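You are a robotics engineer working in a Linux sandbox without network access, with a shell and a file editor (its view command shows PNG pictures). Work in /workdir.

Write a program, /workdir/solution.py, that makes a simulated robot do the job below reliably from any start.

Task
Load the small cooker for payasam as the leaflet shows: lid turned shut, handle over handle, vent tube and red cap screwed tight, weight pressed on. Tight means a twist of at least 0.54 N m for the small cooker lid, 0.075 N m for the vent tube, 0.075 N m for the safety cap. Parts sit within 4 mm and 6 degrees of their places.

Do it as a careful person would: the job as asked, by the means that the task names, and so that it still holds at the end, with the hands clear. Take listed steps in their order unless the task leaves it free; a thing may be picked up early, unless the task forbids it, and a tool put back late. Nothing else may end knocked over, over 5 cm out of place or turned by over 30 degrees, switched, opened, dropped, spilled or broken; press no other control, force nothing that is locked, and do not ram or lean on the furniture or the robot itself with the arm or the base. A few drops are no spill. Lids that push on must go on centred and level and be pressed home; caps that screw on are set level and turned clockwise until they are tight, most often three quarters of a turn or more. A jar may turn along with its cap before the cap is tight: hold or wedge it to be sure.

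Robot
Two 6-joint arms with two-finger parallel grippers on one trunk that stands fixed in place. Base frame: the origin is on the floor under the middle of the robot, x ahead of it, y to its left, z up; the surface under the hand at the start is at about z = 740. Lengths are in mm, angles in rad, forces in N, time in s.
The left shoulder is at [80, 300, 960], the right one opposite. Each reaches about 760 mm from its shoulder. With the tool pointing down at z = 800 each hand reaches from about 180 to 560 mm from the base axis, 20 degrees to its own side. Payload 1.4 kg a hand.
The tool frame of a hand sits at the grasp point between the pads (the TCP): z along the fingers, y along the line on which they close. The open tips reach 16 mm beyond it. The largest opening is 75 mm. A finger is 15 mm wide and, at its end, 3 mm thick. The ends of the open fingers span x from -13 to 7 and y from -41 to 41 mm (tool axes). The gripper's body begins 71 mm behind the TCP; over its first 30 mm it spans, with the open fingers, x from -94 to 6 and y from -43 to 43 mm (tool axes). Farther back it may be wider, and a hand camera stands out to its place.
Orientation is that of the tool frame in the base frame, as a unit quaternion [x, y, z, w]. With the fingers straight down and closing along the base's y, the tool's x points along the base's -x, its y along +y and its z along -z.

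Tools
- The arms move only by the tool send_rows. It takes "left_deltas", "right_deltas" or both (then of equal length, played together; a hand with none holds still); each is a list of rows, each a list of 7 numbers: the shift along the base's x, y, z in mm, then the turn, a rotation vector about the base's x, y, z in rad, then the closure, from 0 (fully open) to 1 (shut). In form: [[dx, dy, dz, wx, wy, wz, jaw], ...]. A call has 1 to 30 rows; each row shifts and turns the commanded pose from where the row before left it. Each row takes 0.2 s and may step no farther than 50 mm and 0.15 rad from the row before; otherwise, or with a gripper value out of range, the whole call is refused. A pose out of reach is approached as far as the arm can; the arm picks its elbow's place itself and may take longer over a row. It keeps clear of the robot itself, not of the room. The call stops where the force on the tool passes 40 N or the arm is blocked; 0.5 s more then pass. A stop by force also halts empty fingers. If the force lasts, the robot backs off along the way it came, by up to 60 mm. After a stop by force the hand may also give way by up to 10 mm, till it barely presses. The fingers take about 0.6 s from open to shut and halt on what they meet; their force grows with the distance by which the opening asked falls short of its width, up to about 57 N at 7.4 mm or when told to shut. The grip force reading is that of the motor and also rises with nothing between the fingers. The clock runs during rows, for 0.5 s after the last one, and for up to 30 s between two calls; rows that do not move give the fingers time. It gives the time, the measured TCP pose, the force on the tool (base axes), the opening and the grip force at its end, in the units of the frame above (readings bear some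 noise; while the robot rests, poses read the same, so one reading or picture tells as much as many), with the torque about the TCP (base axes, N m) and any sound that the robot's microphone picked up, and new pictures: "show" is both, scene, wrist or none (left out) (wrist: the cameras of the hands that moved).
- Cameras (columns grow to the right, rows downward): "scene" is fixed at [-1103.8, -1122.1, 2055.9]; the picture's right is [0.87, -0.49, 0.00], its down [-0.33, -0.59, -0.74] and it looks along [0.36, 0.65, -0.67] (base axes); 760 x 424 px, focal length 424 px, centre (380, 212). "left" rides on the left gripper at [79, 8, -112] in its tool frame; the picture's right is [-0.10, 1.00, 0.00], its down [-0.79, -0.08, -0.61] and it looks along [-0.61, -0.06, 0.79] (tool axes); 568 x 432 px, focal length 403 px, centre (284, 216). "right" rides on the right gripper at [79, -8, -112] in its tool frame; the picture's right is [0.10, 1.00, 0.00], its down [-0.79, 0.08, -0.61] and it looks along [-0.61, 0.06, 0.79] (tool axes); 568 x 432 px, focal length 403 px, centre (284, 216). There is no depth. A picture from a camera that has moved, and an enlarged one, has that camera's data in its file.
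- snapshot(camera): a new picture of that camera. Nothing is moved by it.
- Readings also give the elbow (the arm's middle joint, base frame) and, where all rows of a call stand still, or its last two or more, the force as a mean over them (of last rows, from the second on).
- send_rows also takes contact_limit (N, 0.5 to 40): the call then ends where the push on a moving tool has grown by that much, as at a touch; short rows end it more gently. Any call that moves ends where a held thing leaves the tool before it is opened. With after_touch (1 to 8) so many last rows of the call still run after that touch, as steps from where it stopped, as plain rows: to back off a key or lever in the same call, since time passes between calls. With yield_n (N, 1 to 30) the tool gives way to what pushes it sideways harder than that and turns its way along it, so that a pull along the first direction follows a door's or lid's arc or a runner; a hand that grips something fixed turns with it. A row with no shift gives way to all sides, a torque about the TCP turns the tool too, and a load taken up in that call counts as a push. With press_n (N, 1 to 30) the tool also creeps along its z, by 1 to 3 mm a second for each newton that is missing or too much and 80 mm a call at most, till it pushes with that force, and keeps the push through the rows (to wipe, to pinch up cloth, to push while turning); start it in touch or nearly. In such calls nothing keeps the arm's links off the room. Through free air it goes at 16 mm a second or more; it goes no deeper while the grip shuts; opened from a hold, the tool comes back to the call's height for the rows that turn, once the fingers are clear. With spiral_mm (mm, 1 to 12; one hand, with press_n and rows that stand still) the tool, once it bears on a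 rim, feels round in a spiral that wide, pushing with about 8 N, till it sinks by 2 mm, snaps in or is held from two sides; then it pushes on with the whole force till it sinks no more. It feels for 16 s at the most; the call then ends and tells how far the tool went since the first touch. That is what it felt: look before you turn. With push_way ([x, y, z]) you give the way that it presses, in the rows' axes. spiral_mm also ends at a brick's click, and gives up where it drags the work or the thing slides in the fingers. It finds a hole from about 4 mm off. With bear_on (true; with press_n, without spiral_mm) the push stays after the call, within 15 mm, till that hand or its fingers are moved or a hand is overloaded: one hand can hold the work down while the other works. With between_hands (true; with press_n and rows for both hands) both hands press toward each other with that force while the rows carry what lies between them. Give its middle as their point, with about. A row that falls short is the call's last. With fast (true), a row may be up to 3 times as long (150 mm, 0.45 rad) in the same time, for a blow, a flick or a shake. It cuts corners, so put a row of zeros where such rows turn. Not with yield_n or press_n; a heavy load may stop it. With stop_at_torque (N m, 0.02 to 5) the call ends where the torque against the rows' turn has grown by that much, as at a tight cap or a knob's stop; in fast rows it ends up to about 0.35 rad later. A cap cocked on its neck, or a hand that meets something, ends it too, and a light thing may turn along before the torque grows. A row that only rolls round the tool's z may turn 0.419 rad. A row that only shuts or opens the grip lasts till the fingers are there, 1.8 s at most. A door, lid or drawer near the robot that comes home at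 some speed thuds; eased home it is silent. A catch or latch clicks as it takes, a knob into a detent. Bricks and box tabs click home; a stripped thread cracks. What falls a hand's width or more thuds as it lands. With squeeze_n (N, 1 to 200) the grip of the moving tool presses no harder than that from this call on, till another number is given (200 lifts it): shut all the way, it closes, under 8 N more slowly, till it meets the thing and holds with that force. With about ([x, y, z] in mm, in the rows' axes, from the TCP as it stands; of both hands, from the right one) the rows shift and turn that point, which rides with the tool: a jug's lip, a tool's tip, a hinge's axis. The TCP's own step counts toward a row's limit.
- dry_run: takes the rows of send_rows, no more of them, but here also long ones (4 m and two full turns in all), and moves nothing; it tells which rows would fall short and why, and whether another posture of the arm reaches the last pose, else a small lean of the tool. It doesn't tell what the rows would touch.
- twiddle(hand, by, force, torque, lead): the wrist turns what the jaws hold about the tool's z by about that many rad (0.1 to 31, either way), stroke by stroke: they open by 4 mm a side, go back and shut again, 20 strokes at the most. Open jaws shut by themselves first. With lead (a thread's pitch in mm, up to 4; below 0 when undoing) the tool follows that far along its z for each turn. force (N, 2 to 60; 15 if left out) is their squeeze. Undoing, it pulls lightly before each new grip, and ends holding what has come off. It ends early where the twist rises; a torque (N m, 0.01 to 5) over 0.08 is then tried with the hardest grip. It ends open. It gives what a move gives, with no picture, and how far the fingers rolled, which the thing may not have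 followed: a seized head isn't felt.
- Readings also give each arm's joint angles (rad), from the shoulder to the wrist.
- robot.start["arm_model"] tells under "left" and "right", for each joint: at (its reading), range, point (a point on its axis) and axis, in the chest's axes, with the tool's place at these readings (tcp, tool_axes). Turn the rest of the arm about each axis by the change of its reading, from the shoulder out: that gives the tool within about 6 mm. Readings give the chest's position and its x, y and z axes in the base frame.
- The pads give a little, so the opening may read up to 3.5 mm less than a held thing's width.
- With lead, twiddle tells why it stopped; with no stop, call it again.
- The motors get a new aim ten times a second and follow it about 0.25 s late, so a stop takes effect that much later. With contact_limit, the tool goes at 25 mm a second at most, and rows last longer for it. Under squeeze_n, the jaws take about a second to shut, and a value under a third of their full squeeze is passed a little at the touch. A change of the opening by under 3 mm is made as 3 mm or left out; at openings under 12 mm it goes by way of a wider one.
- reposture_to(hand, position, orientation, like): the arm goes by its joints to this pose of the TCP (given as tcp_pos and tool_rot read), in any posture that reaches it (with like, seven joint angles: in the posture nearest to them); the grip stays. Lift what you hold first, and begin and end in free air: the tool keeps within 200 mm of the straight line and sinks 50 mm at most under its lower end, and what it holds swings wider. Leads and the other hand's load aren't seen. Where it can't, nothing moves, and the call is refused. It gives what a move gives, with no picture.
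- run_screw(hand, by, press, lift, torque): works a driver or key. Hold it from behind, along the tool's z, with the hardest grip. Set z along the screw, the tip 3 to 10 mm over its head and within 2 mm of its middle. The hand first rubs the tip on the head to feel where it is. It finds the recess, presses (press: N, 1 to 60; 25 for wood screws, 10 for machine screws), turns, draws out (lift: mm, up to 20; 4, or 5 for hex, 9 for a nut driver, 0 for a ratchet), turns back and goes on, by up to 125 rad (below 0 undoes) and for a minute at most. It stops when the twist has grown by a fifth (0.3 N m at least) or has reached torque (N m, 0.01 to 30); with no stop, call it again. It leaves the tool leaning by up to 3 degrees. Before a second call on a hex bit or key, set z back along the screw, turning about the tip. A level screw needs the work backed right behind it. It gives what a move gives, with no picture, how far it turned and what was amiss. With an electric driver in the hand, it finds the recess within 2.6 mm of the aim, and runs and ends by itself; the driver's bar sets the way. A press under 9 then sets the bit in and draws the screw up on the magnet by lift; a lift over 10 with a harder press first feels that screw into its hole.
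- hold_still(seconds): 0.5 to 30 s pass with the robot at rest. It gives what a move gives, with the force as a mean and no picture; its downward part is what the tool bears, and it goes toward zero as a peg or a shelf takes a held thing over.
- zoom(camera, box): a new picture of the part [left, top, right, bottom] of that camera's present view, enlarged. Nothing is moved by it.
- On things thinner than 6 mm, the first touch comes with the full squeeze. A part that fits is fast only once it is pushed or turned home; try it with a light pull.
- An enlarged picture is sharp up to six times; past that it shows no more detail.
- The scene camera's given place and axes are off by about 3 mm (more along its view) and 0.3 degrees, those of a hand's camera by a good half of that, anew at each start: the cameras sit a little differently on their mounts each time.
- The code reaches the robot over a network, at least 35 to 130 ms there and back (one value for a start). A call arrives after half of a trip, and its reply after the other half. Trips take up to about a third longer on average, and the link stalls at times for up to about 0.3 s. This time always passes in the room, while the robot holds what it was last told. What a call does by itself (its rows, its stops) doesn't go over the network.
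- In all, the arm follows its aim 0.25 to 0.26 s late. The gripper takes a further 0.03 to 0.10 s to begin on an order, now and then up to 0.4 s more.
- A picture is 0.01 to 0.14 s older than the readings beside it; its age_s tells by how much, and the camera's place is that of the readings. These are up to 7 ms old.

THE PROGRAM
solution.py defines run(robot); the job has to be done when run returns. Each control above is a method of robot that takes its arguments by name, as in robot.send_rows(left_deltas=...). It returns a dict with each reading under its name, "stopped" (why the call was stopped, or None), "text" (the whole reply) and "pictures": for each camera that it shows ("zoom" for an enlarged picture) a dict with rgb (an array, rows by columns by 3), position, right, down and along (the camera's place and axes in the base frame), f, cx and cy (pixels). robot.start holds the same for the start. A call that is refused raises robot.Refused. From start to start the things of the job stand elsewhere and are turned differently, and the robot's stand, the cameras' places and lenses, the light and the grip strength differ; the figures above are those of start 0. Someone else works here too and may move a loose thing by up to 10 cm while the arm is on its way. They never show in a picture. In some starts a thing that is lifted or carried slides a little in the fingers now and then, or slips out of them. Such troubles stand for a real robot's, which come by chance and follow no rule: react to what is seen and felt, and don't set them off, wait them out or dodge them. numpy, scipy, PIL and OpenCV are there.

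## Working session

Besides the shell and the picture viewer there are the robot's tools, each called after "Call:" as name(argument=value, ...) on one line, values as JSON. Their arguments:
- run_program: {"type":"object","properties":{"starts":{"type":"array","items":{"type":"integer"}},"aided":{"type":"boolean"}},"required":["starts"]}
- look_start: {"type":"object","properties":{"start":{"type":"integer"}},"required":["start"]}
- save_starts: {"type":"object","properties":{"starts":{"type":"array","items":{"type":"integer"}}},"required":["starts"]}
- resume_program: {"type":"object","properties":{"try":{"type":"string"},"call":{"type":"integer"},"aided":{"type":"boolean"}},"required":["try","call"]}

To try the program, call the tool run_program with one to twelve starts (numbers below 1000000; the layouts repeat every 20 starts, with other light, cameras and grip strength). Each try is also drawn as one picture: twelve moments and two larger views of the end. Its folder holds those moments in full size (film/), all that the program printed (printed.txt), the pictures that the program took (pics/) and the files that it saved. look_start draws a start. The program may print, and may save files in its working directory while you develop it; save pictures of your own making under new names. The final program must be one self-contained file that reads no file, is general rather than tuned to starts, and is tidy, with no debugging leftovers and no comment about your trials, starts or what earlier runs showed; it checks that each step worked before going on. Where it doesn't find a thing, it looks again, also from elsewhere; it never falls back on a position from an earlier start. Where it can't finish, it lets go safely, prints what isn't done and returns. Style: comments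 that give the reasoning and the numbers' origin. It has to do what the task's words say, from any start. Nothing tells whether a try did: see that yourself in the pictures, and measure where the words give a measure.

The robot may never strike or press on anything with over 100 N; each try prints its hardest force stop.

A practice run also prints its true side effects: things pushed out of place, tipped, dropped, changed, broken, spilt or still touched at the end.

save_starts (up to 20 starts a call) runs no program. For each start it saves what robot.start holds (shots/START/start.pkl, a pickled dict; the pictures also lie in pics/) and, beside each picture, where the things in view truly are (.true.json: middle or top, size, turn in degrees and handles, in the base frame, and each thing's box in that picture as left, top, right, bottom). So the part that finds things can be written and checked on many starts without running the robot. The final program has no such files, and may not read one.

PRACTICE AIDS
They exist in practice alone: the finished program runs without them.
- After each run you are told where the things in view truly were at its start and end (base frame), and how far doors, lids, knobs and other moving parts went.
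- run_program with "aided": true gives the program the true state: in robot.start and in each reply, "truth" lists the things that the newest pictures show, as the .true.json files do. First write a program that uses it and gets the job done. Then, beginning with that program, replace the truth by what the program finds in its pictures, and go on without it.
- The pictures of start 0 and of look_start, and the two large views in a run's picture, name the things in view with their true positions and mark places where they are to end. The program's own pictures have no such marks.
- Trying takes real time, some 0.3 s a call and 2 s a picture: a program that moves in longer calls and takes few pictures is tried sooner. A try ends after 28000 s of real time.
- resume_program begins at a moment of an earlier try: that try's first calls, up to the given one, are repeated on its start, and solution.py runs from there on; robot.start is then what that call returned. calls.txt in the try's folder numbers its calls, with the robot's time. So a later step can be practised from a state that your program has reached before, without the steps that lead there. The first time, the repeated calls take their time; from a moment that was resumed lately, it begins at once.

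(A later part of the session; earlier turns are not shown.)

```bash
cd /workdir && cat src/10_geom.py src/20_arm.py src/30_vision.py
```

```text
import cv2
import numpy as np
from numpy.linalg import inv
from scipy.optimize import least_squares
from scipy.spatial.transform import Rotation

DEG = np.pi / 180
UP = np.array([0.0, 0.0, 1.0])
DOWN = np.diag([-1.0, 1.0, -1.0])  # fingers down, closing along y, camera toward the robot
TABLE = 740.0                      # given by the task
TRAY_FLOOR = 744.0


class Trouble(Exception):
    """A step did not come off; the caller may look again and retry."""


# ---------------------------------------------------------------- geometry

def rot(vector):
    """Rotation matrix of a rotation vector (Rodrigues' formula)."""
    return cv2.Rodrigues(np.asarray(vector, float).reshape(3, 1))[0]


def rotvec(R):
    return Rotation.from_matrix(R).as_rotvec()


def axis_turn(axis, a):
    a = np.asarray(a, float)
    i, j = (axis + 1) % 3, (axis + 2) % 3
    R = np.zeros(a.shape + (3, 3))
    R[..., axis, axis] = 1
    R[..., i, i] = R[..., j, j] = np.cos(a)
    R[..., j, i], R[..., i, j] = np.sin(a), -np.sin(a)
    return R


def Rx(a):
    return axis_turn(0, a)


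def Ry(a):
    return axis_turn(1, a)


def Rz(a):
    return axis_turn(2, a)


def pose(R=np.eye(3), p=(0, 0, 0)):
    """A 4 x 4 pose. Like most functions here it also takes whole stacks."""
    T = np.zeros(np.broadcast_shapes(np.shape(R)[:-2], np.shape(p)[:-1]) + (4, 4))
    T[..., :3, :3], T[..., :3, 3], T[..., 3, 3] = R, p, 1
    return T


def at(x=0.0, y=0.0, z=0.0):
    return pose(p=(x, y, z))


def apply(T, points):
    origin = T[:3, 3] if T.ndim == 2 else T[..., None, :3, 3]
    return np.asarray(points, float) @ T[..., :3, :3].swapaxes(-1, -2) + origin


def shifted(T, by):
    return pose(T[..., :3, :3], T[..., :3, 3] + by)


def raised(T, height):
    return shifted(T, UP * height)


def turned(T, vector, about):
    """T turned by a rotation vector about a point."""
    R = rot(vector)
    return pose(R @ T[:3, :3], about + R @ (T[:3, 3] - about))


def norm(v):
    return np.linalg.norm(v, axis=-1)


def unit(v):
    v = np.asarray(v, float)
    return v / np.maximum(norm(v), 1e-9)[..., None]


def wrap(a):
    return (a + np.pi) % (2 * np.pi) - np.pi


def heading(a):
    """Level unit vector(s) at the angle(s) a."""
    a = np.asarray(a, float)
    return np.stack([np.cos(a), np.sin(a), np.zeros_like(a)], -1)


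def bearing(v):
    return np.arctan2(v[..., 1], v[..., 0])


def angle_between(a, b):
    return np.arccos(np.clip((unit(a) * unit(b)).sum(-1), -1, 1))


def swing(a, b):
    """The shortest rotation that takes direction a to direction b."""
    return rot(unit(np.cross(a, b)) * angle_between(a, b))


def gap(A, B):
    """Shift and rotation vector that lead from pose A to pose B."""
    return B[:3, 3] - A[:3, 3], rotvec(B[:3, :3] @ A[:3, :3].T)


def line(A, B, step=30.0, turn=0.1):
    """Poses along the straight way from A (left out) to B."""
    d, w = gap(A, B)
    n = int(max(norm(d) / step, norm(w) / turn)) + 1
    share = np.arange(1, n + 1)[:, None] / n
    return pose(Rotation.from_rotvec(w * share).as_matrix() @ A[:3, :3], A[:3, 3] + d * share)


def grid_of(*ranges):
    """All combinations of the values in the ranges, one array for each range."""
    return [values.ravel() for values in np.meshgrid(*ranges, indexing="ij")]


# ---------------------------------------------------------------- the arms

# Link lengths and joint ranges as robot.start["arm_model"] gives them. The six angles are
# counted alike for both arms: yaw, shoulder, elbow, wrist pitch, wrist swing, roll.
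SHOULDER = {"left": np.array([60.0, 300.0, 960.0]), "right": np.array([60.0, -300.0, 960.0])}
UPPER_ARM, FOREARM, WRIST, ELBOW_ZERO = 264.0, 252.3, 73.9, 0.240
WRIST_IN_TOOL = np.array([-44.0, 0.0, -166.4])
Q_MIN = np.array([-2.58, -1.535, 0.035, -1.535, -1.535, -2.059])
Q_MAX = np.array([2.58, 2.059, 3.054, 1.535, 1.535, 2.059])
FULL_OPENING = 75.0


def links(side, q):
    """Places of the elbow, the wrist's pitch joint and the wrist's centre."""
    yaw, shoulder, elbow, wrist = np.moveaxis(q[..., :4, None], -2, 0)
    out = heading(yaw[..., 0])
    points = [SHOULDER[side] + 20 * out]
    for length, lean in (UPPER_ARM, shoulder), (FOREARM, shoulder + elbow - ELBOW_ZERO), (WRIST, shoulder + elbow + wrist):
        points.append(points[-1] + length * (np.sin(lean) * out + np.cos(lean) * UP))
    return points[1:]


def forward(side, q):
    """Tool pose at the joint angles q."""
    R = Rz(q[..., 0]) @ Ry(q[..., 1:4].sum(-1) - np.pi) @ Rx(q[..., 4]) @ Rz(q[..., 5]) @ DOWN
    return pose(R, links(side, q)[2] - R @ WRIST_IN_TOOL)


def inverse(side, T):
    """Joint angles for a tool pose. Beyond the reach the elbow angle comes out negative."""
    wrist = T[..., :3, :3] @ WRIST_IN_TOOL + T[..., :3, 3] - SHOULDER[side]
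    yaw = bearing(wrist)
    M = Rz(-yaw) @ T[..., :3, :3]
    side_swing = np.arcsin(np.clip(M[..., 1, 2], -1, 1))
    pitch = np.arctan2(-M[..., 0, 2], -M[..., 2, 2])
    roll = bearing((Rx(-side_swing) @ Ry(-pitch) @ M @ DOWN)[..., 0])
    out = norm(wrist[..., :2]) + WRIST * np.sin(pitch) - 20
    up = wrist[..., 2] + WRIST * np.cos(pitch)
    cosine = (out ** 2 + up ** 2 - UPPER_ARM ** 2 - FOREARM ** 2) / (2 * UPPER_ARM * FOREARM)
    bend = np.arccos(np.clip(cosine, -1, 1))
    shoulder = np.arctan2(out, up) - np.arctan2(FOREARM * np.sin(bend), UPPER_ARM + FOREARM * np.cos(bend))
    elbow = bend + ELBOW_ZERO
    return np.stack([yaw, shoulder, np.where(cosine < 0.99, elbow, -cosine),
                     pitch + np.pi - shoulder - elbow, side_swing, roll], -1)


def sag(q):
    """How far shoulder and wrist give under the arm's own weight (fitted to camera poses)."""
    give, pitch = np.zeros_like(q), np.sin(q[..., 1:4].sum(-1))
    reach = UPPER_ARM * np.sin(q[..., 1]) + FOREARM * np.sin(q[..., 1] + q[..., 2] - ELBOW_ZERO) + WRIST * pitch
    give[..., 1], give[..., 3], give[..., 4] = 0.67 * reach / 400, 0.84 * pitch, -0.76 * np.sin(q[..., 4])
    return give * DEG


def camera_mount(side):
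    """The hand camera's nominal pose in the tool frame (from the task's figures)."""
    s = 1 if side == "left" else -1
    u, _, v = np.linalg.svd([[-0.097 * s, -0.7872, -0.609], [0.9953, -0.077 * s, -0.0595 * s],
                             [0, -0.6118, 0.791]])
    return pose(u @ v, [79, 8 * s, -112.3])


class Hand:
    """One arm. Its callers deal in true poses; the errors of the readings are undone here."""

    def __init__(self, rig, side):
        self.rig, self.side = rig, side
        self.offsets = np.zeros(6)   # true joint angles less those read
        self.stand = np.eye(4)       # how the whole arm is tilted and shifted against its readings
        self.drift = 0.0             # the share of that in height which was found after the calibration
        self.mount = camera_mount(side)
        self.jaw = 0.0
        self.whole = None            # the newest picture that is not enlarged

    def read(self, name):
        return np.array(self.rig.reply[f"{self.side}_{name}"], float)

    @property
    def width(self):
        return float(self.read("gripper_width"))

    @property
    def force(self):
        return self.read("contact_force")

    @property
    def read_pose(self):
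        return pose(Rotation.from_quat(self.read("tool_rot")).as_matrix(), self.read("tcp_pos"))

    @property
    def joints(self):
        return inverse(self.side, self.read_pose)

    @property
    def tool(self):
        return self.tool_at(self.joints)

    def tool_at(self, q):
        return self.stand @ forward(self.side, q + self.offsets + sag(q))

    def correct_height(self, error):
        """Takes note that the tool is that much lower than reckoned. In all that is never over 7 mm."""
        change = np.clip(self.drift - error, -7, 7) - self.drift
        self.drift, self.stand = self.drift + change, raised(self.stand, change)

    def joints_for(self, T):
        q = inverse(self.side, inv(self.stand) @ T) - self.offsets
        return q - sag(q)

    def margin(self, T):
        """Least distance (rad) of a joint from its stop at the pose T; negative if out of reach.

        A nearly straight elbow is as bad as a stop, so 125 mm of reach in hand count as one radian.
        """
        q = self.joints_for(T)
        in_hand = (UPPER_ARM + FOREARM) * (1 - np.cos((q[..., 2] - ELBOW_ZERO) / 2))
        return np.minimum(np.minimum(q - Q_MIN, Q_MAX - q).min(-1), in_hand / 125)

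    def rows(self, path):
        """Rows that lead from the present readings through the true poses of path.

        They add to the robot's last aim, so each call makes up for what friction left over from the one before.
        """
        rows, last = [], self.read_pose
        for T in path:
            for step in line(last, forward(self.side, self.joints_for(T)), 48.0, 0.145):
                rows.append([*np.concatenate(gap(last, step)).tolist(), self.jaw])
                last = step
        return rows

    def send(self, rows, **options):
        """Plays rows; gives the reason why they were cut short, or None."""
        for k in range(0, len(rows), 30):
            reply = self.rig.call("send_rows", **{self.side + "_deltas": rows[k:k + 30]}, **options)
            if reply["stopped"] or "out of reach" in reply["text"]:
                return reply["stopped"] or "out of reach"
        return None

    def rest(self, rows=1):
        return [[0.0] * 6 + [self.jaw]] * rows

    def follow(self, path, **options):
        return self.send(self.rows(path), **options)

    def move(self, T, step=30.0, **options):
        """A straight move. A last row at rest lets the lagging arm arrive before it is read."""
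        return self.follow([*line(self.tool, T, step), T], **options)

    def settle(self, T, within=0.6, tries=3):
        """Friction leaves the arm a millimetre or two off its aim: nudge it until it reads right."""
        for _ in range(tries):
            d, w = gap(self.tool, T)
            if norm(d) < within and norm(w) < within * DEG:
                break
            self.move(T)
        return norm(gap(self.tool, T)[0])

    def sink(self, depth):
        """Lowers the aim by depth, whatever is in the way, and gives how far the tool has followed."""
        before, count = self.tool[2, 3], int(abs(depth) / 2) + 1
        self.send([[0, 0, -depth / count, 0, 0, 0, self.jaw]] * count + self.rest())
        return before - self.tool[2, 3]

    def open_to(self, width):
        self.jaw = float(np.clip(1 - width / FULL_OPENING, 0, 1))
        self.send(self.rest())

    def grip(self, force=200):
        self.jaw = 1.0
        self.send(self.rest(3), squeeze_n=force)
        return self.width

    def look(self):
        """A picture after a row at rest, so that the arm has stopped creeping and the readings go with it."""
        self.send(self.rest(), show="wrist")
        self.whole = self.rig.reply["pictures"][self.side]
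        return View(self, self.whole)

    def zoom(self, centre, radius):
        """An enlarged view of a ball in space; six times is as far as the detail goes."""
        local = apply(inv(self.tool @ self.mount), centre)
        whole = self.whole
        rows, columns = whole["rgb"].shape[:2]
        half = np.clip(whole["f"] * radius / local[2], rows / 12, rows / 2) * np.array([columns / rows, 1])
        middle = np.clip(whole["f"] * local[:2] / local[2] + [whole["cx"], whole["cy"]], half, [columns, rows] - half)
        box = [int(round(v)) for v in (*(middle - half), *(middle + half))]
        return View(self, self.rig.robot.zoom(camera=self.side, box=box)["pictures"]["zoom"])


class Rig:
    """The robot with its newest readings."""

    def __init__(self, robot):
        self.robot, self.reply = robot, robot.start
        self.left, self.right = Hand(self, "left"), Hand(self, "right")
        self.hands = (self.left, self.right)

    def call(self, control, **arguments):
        self.reply = getattr(self.robot, control)(**arguments)
        return self.reply

    def other(self, hand):
        return self.right if hand is self.left else self.left


# ---------------------------------------------------------------- pictures

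# A finger's outline as the hand camera sees it, in the tool frame with y counted from the pad:
# up the front edge on the outside, and up the back edge on the inside.
FINGER_FRONT = np.array([[7, 3.1, 10], [7, 4.2, 3.7], [7, 6, -4.9], [7, 8.4, -16], [7, 13, -25], [7, 16, -34],
                         [7, 19, -40], [7, 21.5, -48], [7, 23, -53], [7, 23, -71]], float)
FINGER_BACK = np.array([[3, 0, 16.4], [-7, 0, 14], [-12.7, 0, 8.6], [-19, 0, 0], [-25, 0, -13], [-33, 0, -26],
                        [-45, 0, -42], [-60, 0, -60]], float)
RACK_ROW = 332  # the gripper's body fills the picture below this row


def sample(image, uv):
    """Bilinear lookup at points (..., 2); zero outside the image."""
    flat = np.asarray(uv, np.float32).reshape(-1, 2)
    padded = np.zeros((-(-len(flat) // 1024) * 1024, 2), np.float32)
    padded[:len(flat)] = flat
    out = cv2.remap(image, padded.reshape(-1, 1024, 2), None, cv2.INTER_LINEAR)
    return out.reshape((-1,) + image.shape[2:])[:len(flat)].reshape(np.shape(uv)[:-1] + image.shape[2:])


def blurred(image, sigma):
    return cv2.GaussianBlur(image, (0, 0), sigma)


class View:
    """A hand camera's picture with the joint angles at which it was taken."""

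    def __init__(self, hand, picture):
        self.hand, self.joints, self.opening = hand, hand.joints, hand.width
        self.rgb = picture["rgb"].astype(np.float32)
        self.f, self.centre = picture["f"], np.array([picture["cx"], picture["cy"]]) - 0.5
        self.whole = hand.whole
        # The square root evens out edges in light and shade.
        root = np.sqrt(blurred(self.rgb, 0.7) + 4)
        self.slope = np.concatenate([cv2.Scharr(root, -1, 1, 0), cv2.Scharr(root, -1, 0, 1)], 2) / 32
        self._edge_maps = {}
        self.update()

    def update(self):
        """Takes over the hand's newest calibration."""
        self.tool = self.hand.tool_at(self.joints)
        self.camera = self.tool @ self.hand.mount
        self.eye = self.camera[:3, 3]
        self.free = self._not_gripper()

    def _not_gripper(self):
        free = np.ones(self.rgb.shape[:2], np.uint8)
        scale = self.f / self.whole["f"]
        free[max(0, int(self.centre[1] + (RACK_ROW - self.whole["cy"]) * scale)):] = 0
        for s in (1, -1):
            outline = np.vstack([FINGER_FRONT[::-1], FINGER_BACK, [[7, 0, -71]]]) + [0, self.opening / 2, 0]
            polygon = np.round(self.project(apply(self.tool, outline * [1, s, 1]))).astype(np.int32)
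            cv2.fillPoly(free, [polygon], 0)
            cv2.polylines(free, [polygon], True, 0, int(10 * scale))
        free[[0, 1, -2, -1]], free[:, [0, 1, -2, -1]] = 0, 0
        return free.astype(np.float32)

    def project(self, points):
        local = (points - self.eye) @ self.camera[:3, :3]
        return self.f * local[..., :2] / np.maximum(local[..., 2:], 1.0) + self.centre

    def local_rays(self, uv):
        return np.concatenate([(uv - self.centre) / self.f, np.ones(np.shape(uv)[:-1] + (1,))], -1)

    def on_plane(self, uv, z):
        d = self.local_rays(np.asarray(uv, float)) @ self.camera[:3, :3].T
        return self.eye + d * (z - self.eye[2]) / np.minimum(d[..., 2:], -0.02)

    def pixels_per_mm(self, point):
        return self.f / max((point - self.eye) @ self.camera[:3, 2], 1.0)

    def sees(self, points):
        return sample(self.free, self.project(points)) > 0.99

    def greenness(self, sigma=0.8):
        """(G - R) / (G + R): about 0.2 on the trays, -0.16 on the wood and 0 on steel and rubber."""
        c = blurred(self.rgb, sigma)
        return (c[..., 1] - c[..., 0]) / (c[..., 1] + c[..., 0] + 8)

    def edge_map(self, sigma):
        """Edge strength (0 to 1) times the cosine and sine of twice the edge's angle, blurred."""
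        sigma = 2.0 ** round(np.log2(max(sigma, 0.5)))
        if not self._edge_maps:
            gx, gy = self.slope[..., :3], self.slope[..., 3:]
            xx, yy, xy = (gx * gx).sum(2), (gy * gy).sum(2), (gx * gy).sum(2)
            self._edge_maps[0.5] = np.dstack([xx - yy, 2 * xy]) * (self.free / (xx + yy + 0.6))[..., None]
        if sigma not in self._edge_maps:
            self._edge_maps[sigma] = blurred(self._edge_maps[0.5], sigma)
        return self._edge_maps[sigma]

    def agreement(self, points, tangents, blur_mm):
        """How well the picture's edges lie along the given ones, point by point."""
        uv = self.project(points)
        t = unit(self.project(points + tangents) - uv)
        found = sample(self.edge_map(blur_mm * self.pixels_per_mm(points.reshape(-1, 3).mean(0))), uv)
        return found[..., 0] * (t[..., 1] ** 2 - t[..., 0] ** 2) - found[..., 1] * 2 * t[..., 0] * t[..., 1]

    def nearest_edges(self, points, tangents, window):
        """For each point the edge found across it within window pixels: its place, normal and whether there is one."""
        uv = self.project(points)
        t = unit(self.project(points + tangents) - uv)
        normal = np.stack([t[:, 1], -t[:, 0]], 1)
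        steps = np.arange(-window - 0.5, window + 0.75, 0.5)
        across = uv[:, None] + normal[:, None] * steps[:, None]
        gx, gy = (sample(np.ascontiguousarray(self.slope[..., k:k + 3]), across) for k in (0, 3))
        g = cv2.GaussianBlur(norm(gx * normal[:, None, :1] + gy * normal[:, None, 1:]), (3, 1), 0)
        peak = (g[:, 1:-1] > g[:, 2:]) & (g[:, 1:-1] >= g[:, :-2]) & (g[:, 1:-1] > 0.3)
        merit = peak * np.sqrt(g[:, 1:-1]) * np.exp(-(steps[1:-1] / window) ** 2)
        k, rows = merit.argmax(1) + 1, np.arange(len(uv))
        a, b, c = g[rows, k - 1], g[rows, k], g[rows, k + 1]
        offset = steps[k] + 0.25 * (a - c) / np.minimum(a - 2 * b + c, -1e-6)
        return uv + normal * offset[:, None], normal, merit.max(1) > 0


# ---------------------------------------------------------------- fitting shapes to edges
# A shape is a function of the eye's place in the thing's own frame. It gives the points and
# tangents of the edges seen from there, as an array (n, 2, 3).

def ring(radius, z=0.0, spacing=5.0, centre=(0, 0)):
    a = np.linspace(0, 2 * np.pi, max(24, int(2 * np.pi * radius / spacing)), endpoint=False)
    return np.stack([radius * heading(a) + [*centre, z], heading(a + np.pi / 2)], 1)


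def segment(a, b, spacing=4.0):
    a, b = np.array(a, float), np.array(b, float)
    n = max(2, int(norm(b - a) / spacing))
    return np.stack([a + (b - a) * ((np.arange(n) + 0.5) / n)[:, None], np.tile(unit(b - a), (n, 1))], 1)


def polyline(points, spacing=4.0):
    return np.concatenate([segment(a, b, spacing) for a, b in zip(points[:-1], points[1:])])


def seen_edges(shape, view, T, hidden):
    edges = shape(apply(inv(T), view.eye))
    points, tangents = apply(T, edges[:, 0]), edges[:, 1] @ T[:3, :3].T
    keep = view.sees(points)
    if hidden is not None:
        keep &= ~hidden(view, points)
    return points[keep], tangents[keep]


class Fit:
    """A fitted pose, with the points of the shape that are in view and which of them lie on edges."""

    def __init__(self, T, points, hits):
        self.T, self.place, self.points, self.hits = T, T[:3, 3], points, hits
        self.count = int(hits.sum())
        self.support = self.count / (len(hits) + 3)


class Search:
    """Seeks the pose near a guess at which a shape's edges lie on those in the views.

    shifts (mm) and turns (degrees, about the point about) tell how far off the guess may be along
    the base's axes. grain is the size of the finest detail in mm. A pose is given as six numbers x.
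    """

    def __init__(self, shape, views, guess, shifts, turns=(0, 0, 0), about=None, hidden=None, grain=0.5):
        self.shape, self.views, self.guess, self.hidden, self.grain = shape, views, guess, hidden, grain
        self.about = guess[:3, 3] if about is None else about
        self.spread = np.maximum(np.concatenate([shifts, np.array(turns) * DEG]), 1e-6)
        self.random = np.random.default_rng(0)

    def placed(self, x):
        return shifted(turned(self.guess, x[3:], self.about), x[:3])

    def edges(self, x):
        seen = [(view, *seen_edges(self.shape, view, self.placed(x), self.hidden)) for view in self.views]
        return [entry for entry in seen if len(entry[1])]

    def ranked(self, x, scatter, count, smear):
        """Random poses round x, best first, and the blur at which they were told apart."""
        trials = x + self.random.standard_normal((count, 6)) @ scatter.T
        turn = (Rotation.from_rotvec(trials[:, 3:]).as_matrix() @ rot(x[3:]).T).transpose(0, 2, 1)
        score, blur, edges = -0.002 * ((trials / self.spread) ** 2).sum(1), self.grain, self.edges(x)
        total = sum(len(points) for _, points, _ in edges)
        stride = total // 180 + 1
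        for view, points, tangents in edges:
            moved = (points[::stride] - self.about - x[:3]) @ turn + self.about + trials[:, None, :3]
            blur = max(self.grain, smear * np.sqrt(((moved - points[::stride]) ** 2).sum(2).mean()))
            score += view.agreement(moved, tangents[::stride] @ turn, blur).sum(1) * stride / total * (blur / self.grain) ** 0.5
        return trials[np.argsort(-score)], blur

    def narrow(self, x, scatter, rounds):
        """A random search that draws closer round its best finds round by round."""
        for _ in range(rounds):
            best, blur = self.ranked(x, scatter, 400, 0.25)
            x = best[:8].mean(0)
            scatter = np.linalg.cholesky(np.cov(best[:25].T) * 1.2 + np.diag((0.02 * self.spread) ** 2))
            if blur <= self.grain:
                break
        return x

    def polish(self, x):
        """Least squares on the nearest edges."""
        for window in (2.0, 1.5, 1.2, 1.2):
            normal_matrix, gradient = np.diag(self.spread ** -2.0), -x / self.spread ** 2
            tried, misses = np.zeros((0, 3)), np.zeros(0)
            for view, points, tangents in self.edges(x):
                pixel = max(1.0, 0.4 * self.grain * view.pixels_per_mm(points.mean(0)))
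                edge, normal, found = view.nearest_edges(points, tangents, window * pixel)
                uv = view.project(points)
                miss = np.where(found, ((edge - uv) * normal).sum(1) / pixel, 9.0)
                moves = [*np.eye(3), *(np.cross(axis, points - self.about - x[:3]) for axis in np.eye(3))]
                J = np.stack([((view.project(points + 1e-3 * m) - uv) * normal).sum(1) for m in moves], 1) * 1e3 / pixel
                # Neighbouring points err together, so each counts as if it were good to a whole pixel.
                weight = found / (1 + (miss / 0.5) ** 2) ** 2
                normal_matrix += J.T @ (J * weight[:, None])
                gradient += J.T @ (miss * weight)
                tried, misses = np.vstack([tried, points]), np.append(misses, miss)
            x = x + np.linalg.solve(normal_matrix, gradient)
        return Fit(self.placed(x), tried, np.abs(misses) < 0.6)

    def best(self):
        """A rim has edges side by side, and the first find may lie on the wrong one: so try round it, too."""
        first = self.narrow(np.zeros(6), np.diag(self.spread), 9)
        reach = np.minimum(self.spread, np.repeat([5 * self.grain, 2 * DEG], 3))
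        trials, starts = self.ranked(first, np.diag(reach), 1500, 0.0)[0][:40], [first]
        for trial in trials:
            if len(starts) < 4 and min(norm((trial - start)[:2]) for start in starts) > 2 * self.grain:
                starts.append(self.narrow(trial, np.diag(0.3 * reach), 2))
        return max(map(self.polish, starts), key=lambda found: found.support)


def fit(*arguments, **options):
    return Search(*arguments, **options).best()
```

```bash
cd /workdir && cat src/45_space.py src/50_parts.py src/90_run.py
```

```text
# ---------------------------------------------------------------- the room that things and hands take

class Ring:
    """A solid of revolution about z between two radii and two heights."""

    def __init__(self, inner, outer, bottom, top, x=0.0):
        self.inner, self.outer, self.bottom, self.top = inner or -outer, outer, bottom, top
        self.foot = np.array([x, 0.0, 0.0])

    def beyond(self, p):
        radius = norm((p - self.foot)[..., :2])
        return np.stack([np.maximum(self.inner - radius, radius - self.outer),
                         np.maximum(self.bottom - p[..., 2], p[..., 2] - self.top)], -1)

    def corners(self):
        return np.concatenate([ring(self.outer, z, 20)[:, 0] + self.foot for z in (self.bottom, self.top)])


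class Box:
    def __init__(self, xs, ys, zs):
        self.low, self.high = np.array([xs, ys, zs], float).T

    def beyond(self, p):
        return np.maximum(self.low - p, p - self.high)

    def corners(self):
        return np.stack(grid_of(*(np.linspace(a, b, int((b - a) / 25) + 2) for a, b in zip(self.low, self.high))), 1)


def distance(solids, T, points):
    """Signed distance of points from solids that stand at the pose T."""
    local = apply(inv(T), points)
    return np.min([norm(np.maximum(d, 0)) + np.minimum(d.max(-1), 0) for d in (s.beyond(local) for s in solids)], 0)


def hand_balls(opening):
    """The hand as balls (x, y, z, radius) in the tool frame.

    A finger is a wedge from its tip to the gripper's body; its faces are sampled without a radius.
    The rest follows the task's figures and the other hand's pictures.
    """
    balls = []
    for z, back, front in [(16.4, -3, 5), (13, -8, 6.5)] + [(z, z - 22, 6.5) for z in range(9, -72, -8)]:
        for x in np.linspace(back, front, int((front - back) / 14) + 2):
            for y in opening / 2 + np.array([0, max(3, 4.7 - 0.3 * z)]):
                balls += [(x, y, z, 0), (x, -y, z, 0)]
    for x, y, z in zip(*grid_of(np.linspace(-91, 3, 7), np.linspace(-40, 40, 6), (-74, -86, -98))):
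        if x in (-91, 3) or abs(y) == 40 or z == -74:
            balls.append((x, y, z, 3))
    return np.array(balls + [(-44, 0, -130, 45), (82, 0, -120, 28), (45, 0, -130, 18), (10, 0, -130, 18)])


class Thing:
    """A part with the room it takes. Its frame has the origin in the middle of its underside."""

    def __init__(self, name, solids, T=None):
        self.name, self.solids, self.T = name, solids, T
        self.corners = np.concatenate([solid.corners() for solid in solids])

    @property
    def place(self):
        return self.T[:3, 3]

    @property
    def yaw(self):
        return bearing(self.T[:3, 0])


ROOMY = 30.0  # more clearance than this is not worth telling apart
# The table, and the robot's own platform, trunk and shoulders as dry_run outlines them.
FIXTURES = [Thing("table", [Box((0, 1200), (-1200, 1200), (640, TABLE))], at()),
            Thing("robot", [Box((-100, 165), (-478, 478), (700, 873)), Box((-100, 80), (-100, 100), (700, 1600))], at()),
            *(Thing("shoulder", [Ring(0, 52, -110, 50)], pose(p=point)) for point in SHOULDER.values())]


def arm_balls(hand, q):
    elbow, pitch, wrist = links(hand.side, q)
    return np.stack([wrist] + [pitch + (elbow - pitch) * share for share in (0, 0.25, 0.5, 0.75, 1)], -2)


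def clearance(hand, poses, things, opening=None, load=None):
    """For each tool pose the least distance of arm, hand and load from the things.

    load holds the points of a carried thing in the tool frame.
    """
    balls = hand_balls(hand.width if opening is None else opening)
    if load is not None:
        balls = np.vstack([balls, np.pad(load, ((0, 0), (0, 1)))])
    flat = poses.reshape(-1, 4, 4)
    points = np.concatenate([apply(flat, balls[:, :3]), arm_balls(hand, hand.joints_for(flat))], 1)
    radii = np.concatenate([balls[:, 3], np.full(6, 45.0)])
    least = np.full(len(flat), ROOMY)
    low, high = (points - radii[:, None]).min(1) - ROOMY, (points + radii[:, None]).max(1) + ROOMY
    for thing in things + FIXTURES:
        corners = apply(thing.T, thing.corners)
        near = ((low < corners.max(0)) & (high > corners.min(0))).all(1)
        if near.any():
            least[near] = np.minimum(least[near], (distance(thing.solids, thing.T, points[near]) - radii).min(1))
    return least.reshape(poses.shape[:-2])


def arm_things(hand):
    """An arm where it is now, as obstacles for the other."""
    places = np.vstack([arm_balls(hand, hand.joints), apply(hand.tool, [[-5, 0, -25], [-44, 0, -90], [70, 0, -120]])])
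    return [Thing("arm", [Ring(0, 55, -55, 55)], pose(hand.tool[:3, :3], place)) for place in places]


def hidden_by(things):
    """A test of which points of a shape lie behind the things."""
    def hidden(view, points):
        sight, blocked = unit(view.eye - points), np.zeros(len(points), bool)
        for thing in things:
            # Each line of sight is tried over the stretch where it is at the thing's height.
            heights = apply(thing.T, thing.corners)[:, 2]
            low, high = (np.maximum((z - points[:, 2]) / np.maximum(sight[:, 2], 0.1), 4) for z in (heights.min(), heights.max()))
            ray = points + sight * np.linspace(low, high, 60)[..., None]
            blocked |= distance(thing.solids, thing.T, ray).min(0) < 0.5
        return blocked
    return hidden


def merit(hand, ways, things, need, ample=10.0, **grip):
    """How good each of the ways (a stack of pose sequences) is: 1 for ample room and reach, -inf if it fails."""
    margin = hand.margin(ways).min(-1)
    room = np.full(margin.shape, -np.inf)
    reached = margin > 0.04
    if reached.any():
        room[reached] = clearance(hand, ways[reached], things, **grip).min(-1)
    good = 0.4 * np.minimum(margin / 0.25, 1) + 0.6 * np.minimum((room - need) / (ample - need), 1)
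    return np.where(room >= need, good, -np.inf)


def by_joints(hand, A, B):
    a, b = hand.joints_for(A), hand.joints_for(B)
    n = int(np.abs(b - a).max() / 0.07) + 1
    return hand.tool_at(a + (b - a) * np.arange(1, n + 1)[:, None] / n)


def lifted(hand, T, z):
    """T raised to the height z and drawn in toward the shoulder as far as the reach demands."""
    inward = unit((SHOULDER[hand.side] - T[:3, 3]) * [1, 1, 0])
    options = shifted(raised(T, max(0, z - T[2, 3])), inward * np.arange(0, 300, 15)[:, None])
    reached = hand.margin(options) > 0.06
    return options[reached.argmax()] if reached.any() else T


def route(hand, goal, things, load=None, upright=None):
    """Legs of a free way from the present pose to goal.

    upright is a direction in the tool frame that has to keep pointing up. Long ways lead over the
    cooker's height where they can, since things may have been moved since they were seen.
    """
    start, things = hand.tool, things + arm_things(hand.rig.other(hand))
    at_ends = clearance(hand, np.array([start, goal]), things, load=load).min() - 1

    def fits(leg, need):
        return (hand.margin(leg).min() > 0.01 and clearance(hand, leg, things, load=load).min() >= need
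                and (upright is None or angle_between(leg[:, :3, :3] @ upright, UP).max() < 25 * DEG))

    def aside(T):
        """T stepped aside to where there is most room to rise, as from under the cooker's flange."""
        options = shifted(T, 35 * heading(np.arange(8) * np.pi / 4))
        room = np.min([clearance(hand, raised(options, height), things, load=load) for height in range(0, 121, 30)], 0)
        return options[np.where(hand.margin(options) > 0.04, room, -np.inf).argmax()]

    def detours():
        if norm(gap(start, goal)[0]) < 130:
            yield []
        for z in (915, 960, 1010):
            up, over = lifted(hand, start, z), lifted(hand, goal, z)
            yield from ([up, over], [raised(start, 25), up, over, raised(goal, 25)], [up], [over])
        yield []
        for out, back in (aside(start), goal), (start, aside(goal)), (aside(start), aside(goal)):
            yield from ([out, lifted(hand, out, z), lifted(hand, back, z), back] for z in (915, 960, 1010))
        yield from ([lifted(hand, start, z), pose(DOWN, HOME[hand.side]), lifted(hand, goal, z)] for z in (915, 1010, 0))

    for need in min(22.0, at_ends), min(4.0, at_ends):
        for stops in detours():
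            legs = []
            for A, B in zip([start] + stops, stops + [goal]):
                legs.append(next((leg for leg in (line(A, B, 25.0, 0.08), by_joints(hand, A, B)) if fits(leg, need)), None))
                if legs[-1] is None:
                    break
            else:
                return legs
    raise Trouble(f"no free way for the {hand.side} hand")


# ---------------------------------------------------------------- the parts
# All sizes were measured in calibrated pictures of the parts. Handles point along a part's own x.

COOKER_BORE, COOKER_RIM, GASKET_SEAT = 75.0, 122.0, 116.0
LID_EDGE, STUD_TOP, BOSS_TOP, OUTER_STUD = 17.7, 50.0, 41.5, -52.0
ARROW = 30 * DEG  # the lid's arrow lies this far clockwise of its handle


def handle_outline(eye, root, bottom, top, rounding=3.5):
    """The outline of a handle: a waisted bar with rounded corners."""
    x = np.arange(root + 4, 180, 3.0)
    half = np.interp(x, (root, 130, 180), (15.0, 11.0, 13.0))
    sides = []
    for s in (1, -1):
        outward = unit(s * np.array([0, eye[2] - top, s * 12 - eye[1]]))
        height = top - rounding if outward[2] > 0 else bottom + rounding
        points = np.stack([x, s * (half - rounding), np.full(len(x), height)], 1) + rounding * outward
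        sides.append(np.stack([points, unit(np.gradient(points, axis=0))], 1))
    return np.concatenate(sides)


def lugs_shape(eye):
    """What shows of the cooker round the gasket: six lugs and the handle."""
    lugs = ring(89, COOKER_RIM, 2.5)
    return np.concatenate([lugs[np.abs(bearing(lugs[:, 0]) / DEG % 60 - 30) < 8.5], handle_outline(eye, 78, 85, 100)])


def cooker_shape(eye):
    flange = ring(86.5, COOKER_RIM, 4.0)
    return np.concatenate([ring(COOKER_BORE, COOKER_RIM, 4.0), flange[np.abs(bearing(flange[:, 0]) / DEG % 60 - 30) > 11.5], lugs_shape(eye)])


def lid_shape(eye):
    arrow = apply(pose(Rz(-ARROW)), [[92.4, 0, 17.7], [81, 6.9, 20.8], [81, -6.9, 20.8], [92.4, 0, 17.7]])
    return np.concatenate([ring(93.2, LID_EDGE, 4.0), handle_outline(eye, 94, 3, 17), polyline(arrow, 1.5),
                           *(ring(radius, z, 2.0, (x, 0)) for x in (0, OUTER_STUD)
                             for radius, z in ((10.5, BOSS_TOP), (4, STUD_TOP)))])


def rims(*circles):
    """The shape made of circles (radius, z, side) round the axis.

    With side 0 a circle shows all round; with 1 only where its outside faces the eye, with -1 where its inside does.
    """
    rings = [ring(radius, z, 3.0) for radius, z, _ in circles]
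    edges, sides = np.concatenate(rings), np.repeat([side for *_, side in circles], [len(points) for points in rings])
    outward = unit(edges[:, 0] * [1, 1, 0])
    return lambda eye: edges[sides * (unit(eye - edges[:, 0]) * outward).sum(1) >= 0]


HOLES = np.concatenate([ring(3.2, 12, 1.0, radius * heading(2 * np.pi * k / count)[:2])[::3]
                        for radius, count in ((12, 6), (27, 12), (42, 18)) for k in range(count)])


def lathe(profile, creases):
    """The shape of a solid turned part: the outline of its profile (radius, z) and the circles at its creases."""
    radii, heights = np.array(profile, float).T
    circles = np.concatenate([ring(radius, z, 1.2) for radius, z in creases])
    z = np.arange(0.4, heights[-1], 0.8)
    r = np.interp(z, heights, radii)
    slope = (np.interp(z + 0.01, heights, radii) - r) / 0.01

    def shape(eye):
        # The outline runs where the surface's normal is square to the line of sight.
        cosine = (r + slope * (eye[2] - z)) / max(norm(eye[:2]), 1e-6)
        on = np.abs(cosine) < 0.98
        edges = [circles]
        for s in (1, -1):
            out = heading(bearing(eye) + s * np.arccos(cosine[on]))
            edges.append(np.stack([out * r[on, None] + UP * z[on, None], unit(out * slope[on, None] + UP)], 1))
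        edges = np.concatenate(edges)
        ray = edges[:, :1] + unit(eye - edges[:, :1]) * np.geomspace(0.6, 40, 24)[:, None]
        inside = norm(ray[..., :2]) < np.interp(ray[..., 2], heights, radii, -1, -1) - 0.15
        return edges[~inside.any(1)]
    return shape


class Part(Thing):
    """A thing of the job. circles are the rims (radius, z) by which a large part is told from above."""

    def __init__(self, name, solids, shape, circles=(), face=None):
        super().__init__(name, solids)
        self.shape, self.circles, self.face = shape, circles, face
        self.height, self.radius = self.corners[:, 2].max(), solids[0].outer
        self.small, self.handled = not circles, self.corners[:, 0].max() > 100

    @property
    def middle(self):
        return apply(self.T, UP * (self.height / 2 if self.small else self.circles[0][1]))

    @property
    def body(self):
        """The part without its handles."""
        return Thing(self.name, [solid for solid in self.solids if isinstance(solid, Ring)], self.T)


def make_parts():
    def pan(name, face):
        return Part(name, [Ring(52, 54.5, 5, 36), Ring(0, 54, 0, 24)], rims((53.7, 36, 0), (51.2, 36, 0), (54.2, 5, 1)),
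                    [(53.7, 36), (51.2, 36)], face)

    def stud(x):
        return [Ring(0, 10, 0, BOSS_TOP, x), Ring(0, 4, 0, STUD_TOP, x)]

    return (
        Part("cooker", [Ring(COOKER_BORE, 89, 118, COOKER_RIM), Ring(COOKER_BORE, 78, 0, COOKER_RIM), Ring(0, 78, 0, 4),
                        Box((78, 190), (-15, 15), (85, 100)), Box((-105, -78), (-25, 25), (85, 102))],
             cooker_shape, [(COOKER_BORE, COOKER_RIM), (87, COOKER_RIM)]),
        Part("grid", [Ring(57, 60, 9, 18), Ring(0, 60, 9, 12), Ring(0, 52, 0, 9)],
             rims((60, 18, 0), (57, 18, 0), (60, 9, 1), (57, 12, -1)), [(60, 18), (57, 18)], "holed"),
        pan("dal pan", "yellow"),
        pan("jaggery pan", "brown"),
        Part("pan cover", [Ring(0, 56, 0, 10), Ring(0, 30, 0, 12), Ring(0, 10, 12, 26)],
             rims((56.3, 9, 0), (9.9, 23.6, 0)), [(56.3, 9)], face="plain"),
        Part("gasket", [Ring(70, 85, 5, 10.5), Ring(70, 73, 0, 5)],
             rims((85, 10.5, -1), (85, 6, 1), (70, 10.5, 1), (70.2, 0, -1)), [(85, 10.5), (70, 10.5)]),
        Part("lid", [Ring(0, 93, 0, 18), Ring(0, 75, 0, 28), Ring(0, 45, 0, 36), *stud(0), *stud(OUTER_STUD),
                     Box((93, 190), (-15, 15), (3, 17))], lid_shape, [(93, LID_EDGE)], "plain"),
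        Part("vent tube", [Ring(0, 10, 0, 13), Ring(0, 7, 13, 18), Ring(0, 4, 18, 32)],
             lathe([(10, 0), (10, 13), (7, 14.2), (7, 18), (4, 18.01), (4, 30), (2.7, 32)],
                   [(10, 0), (5, 0), (10, 13), (7, 14.2), (7, 18), (2.7, 32), (1.3, 32)])),
        Part("red cap", [Ring(0, 10, 0, 15)], lathe([(10, 0), (10, 12.5), (9, 15)], [(10, 0), (9, 15)]), face="red"),
        Part("weight", [Ring(0, 12.5, 0, 21), Ring(0, 11.4, 21, 35)],
             lathe([(12.5, 0), (12.5, 19.3), (12, 20.5), (10.8, 21), (6.3, 21.01), (11.4, 26), (11.4, 32.3), (10.6, 34.1),
                    (8.8, 34.9)], [(12.5, 0), (11.2, 21), (11.4, 26), (9.2, 34.9)])))


# ---------------------------------------------------------------- the run

def attempt(job, step, *arguments):
    """Does a step. After trouble it lets go and begins the step again, which starts with a fresh look."""
    for tries_left in range(5, -1, -1):
        try:
            return step(*arguments)
        except (Trouble, job.rig.robot.Refused) as trouble:
            print(f"Trouble: {trouble}.")
            job.handler.let_go()
            if not tries_left:
                raise


def run(robot):
    job = Job(robot)
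    steps = [("find the parts", job.table.survey),
             *((f"put the {part.name} in place", job.load, part) for part in job.layers),
             ("turn the lid shut", job.close_lid),
             ("screw on the vent tube", job.screw_on, job.vent),
             ("screw on the red cap", job.screw_on, job.cap),
             ("press on the weight", job.press_on, job.weight),
             ("take the hands clear", job.table.park, *job.rig.hands)]
    try:
        while steps:
            attempt(job, *steps[0][1:])
            steps.pop(0)
        print("Done.")
    except (Trouble, robot.Refused):
        print("Not done: " + "; ".join(step[0] for step in steps) + ".")
```

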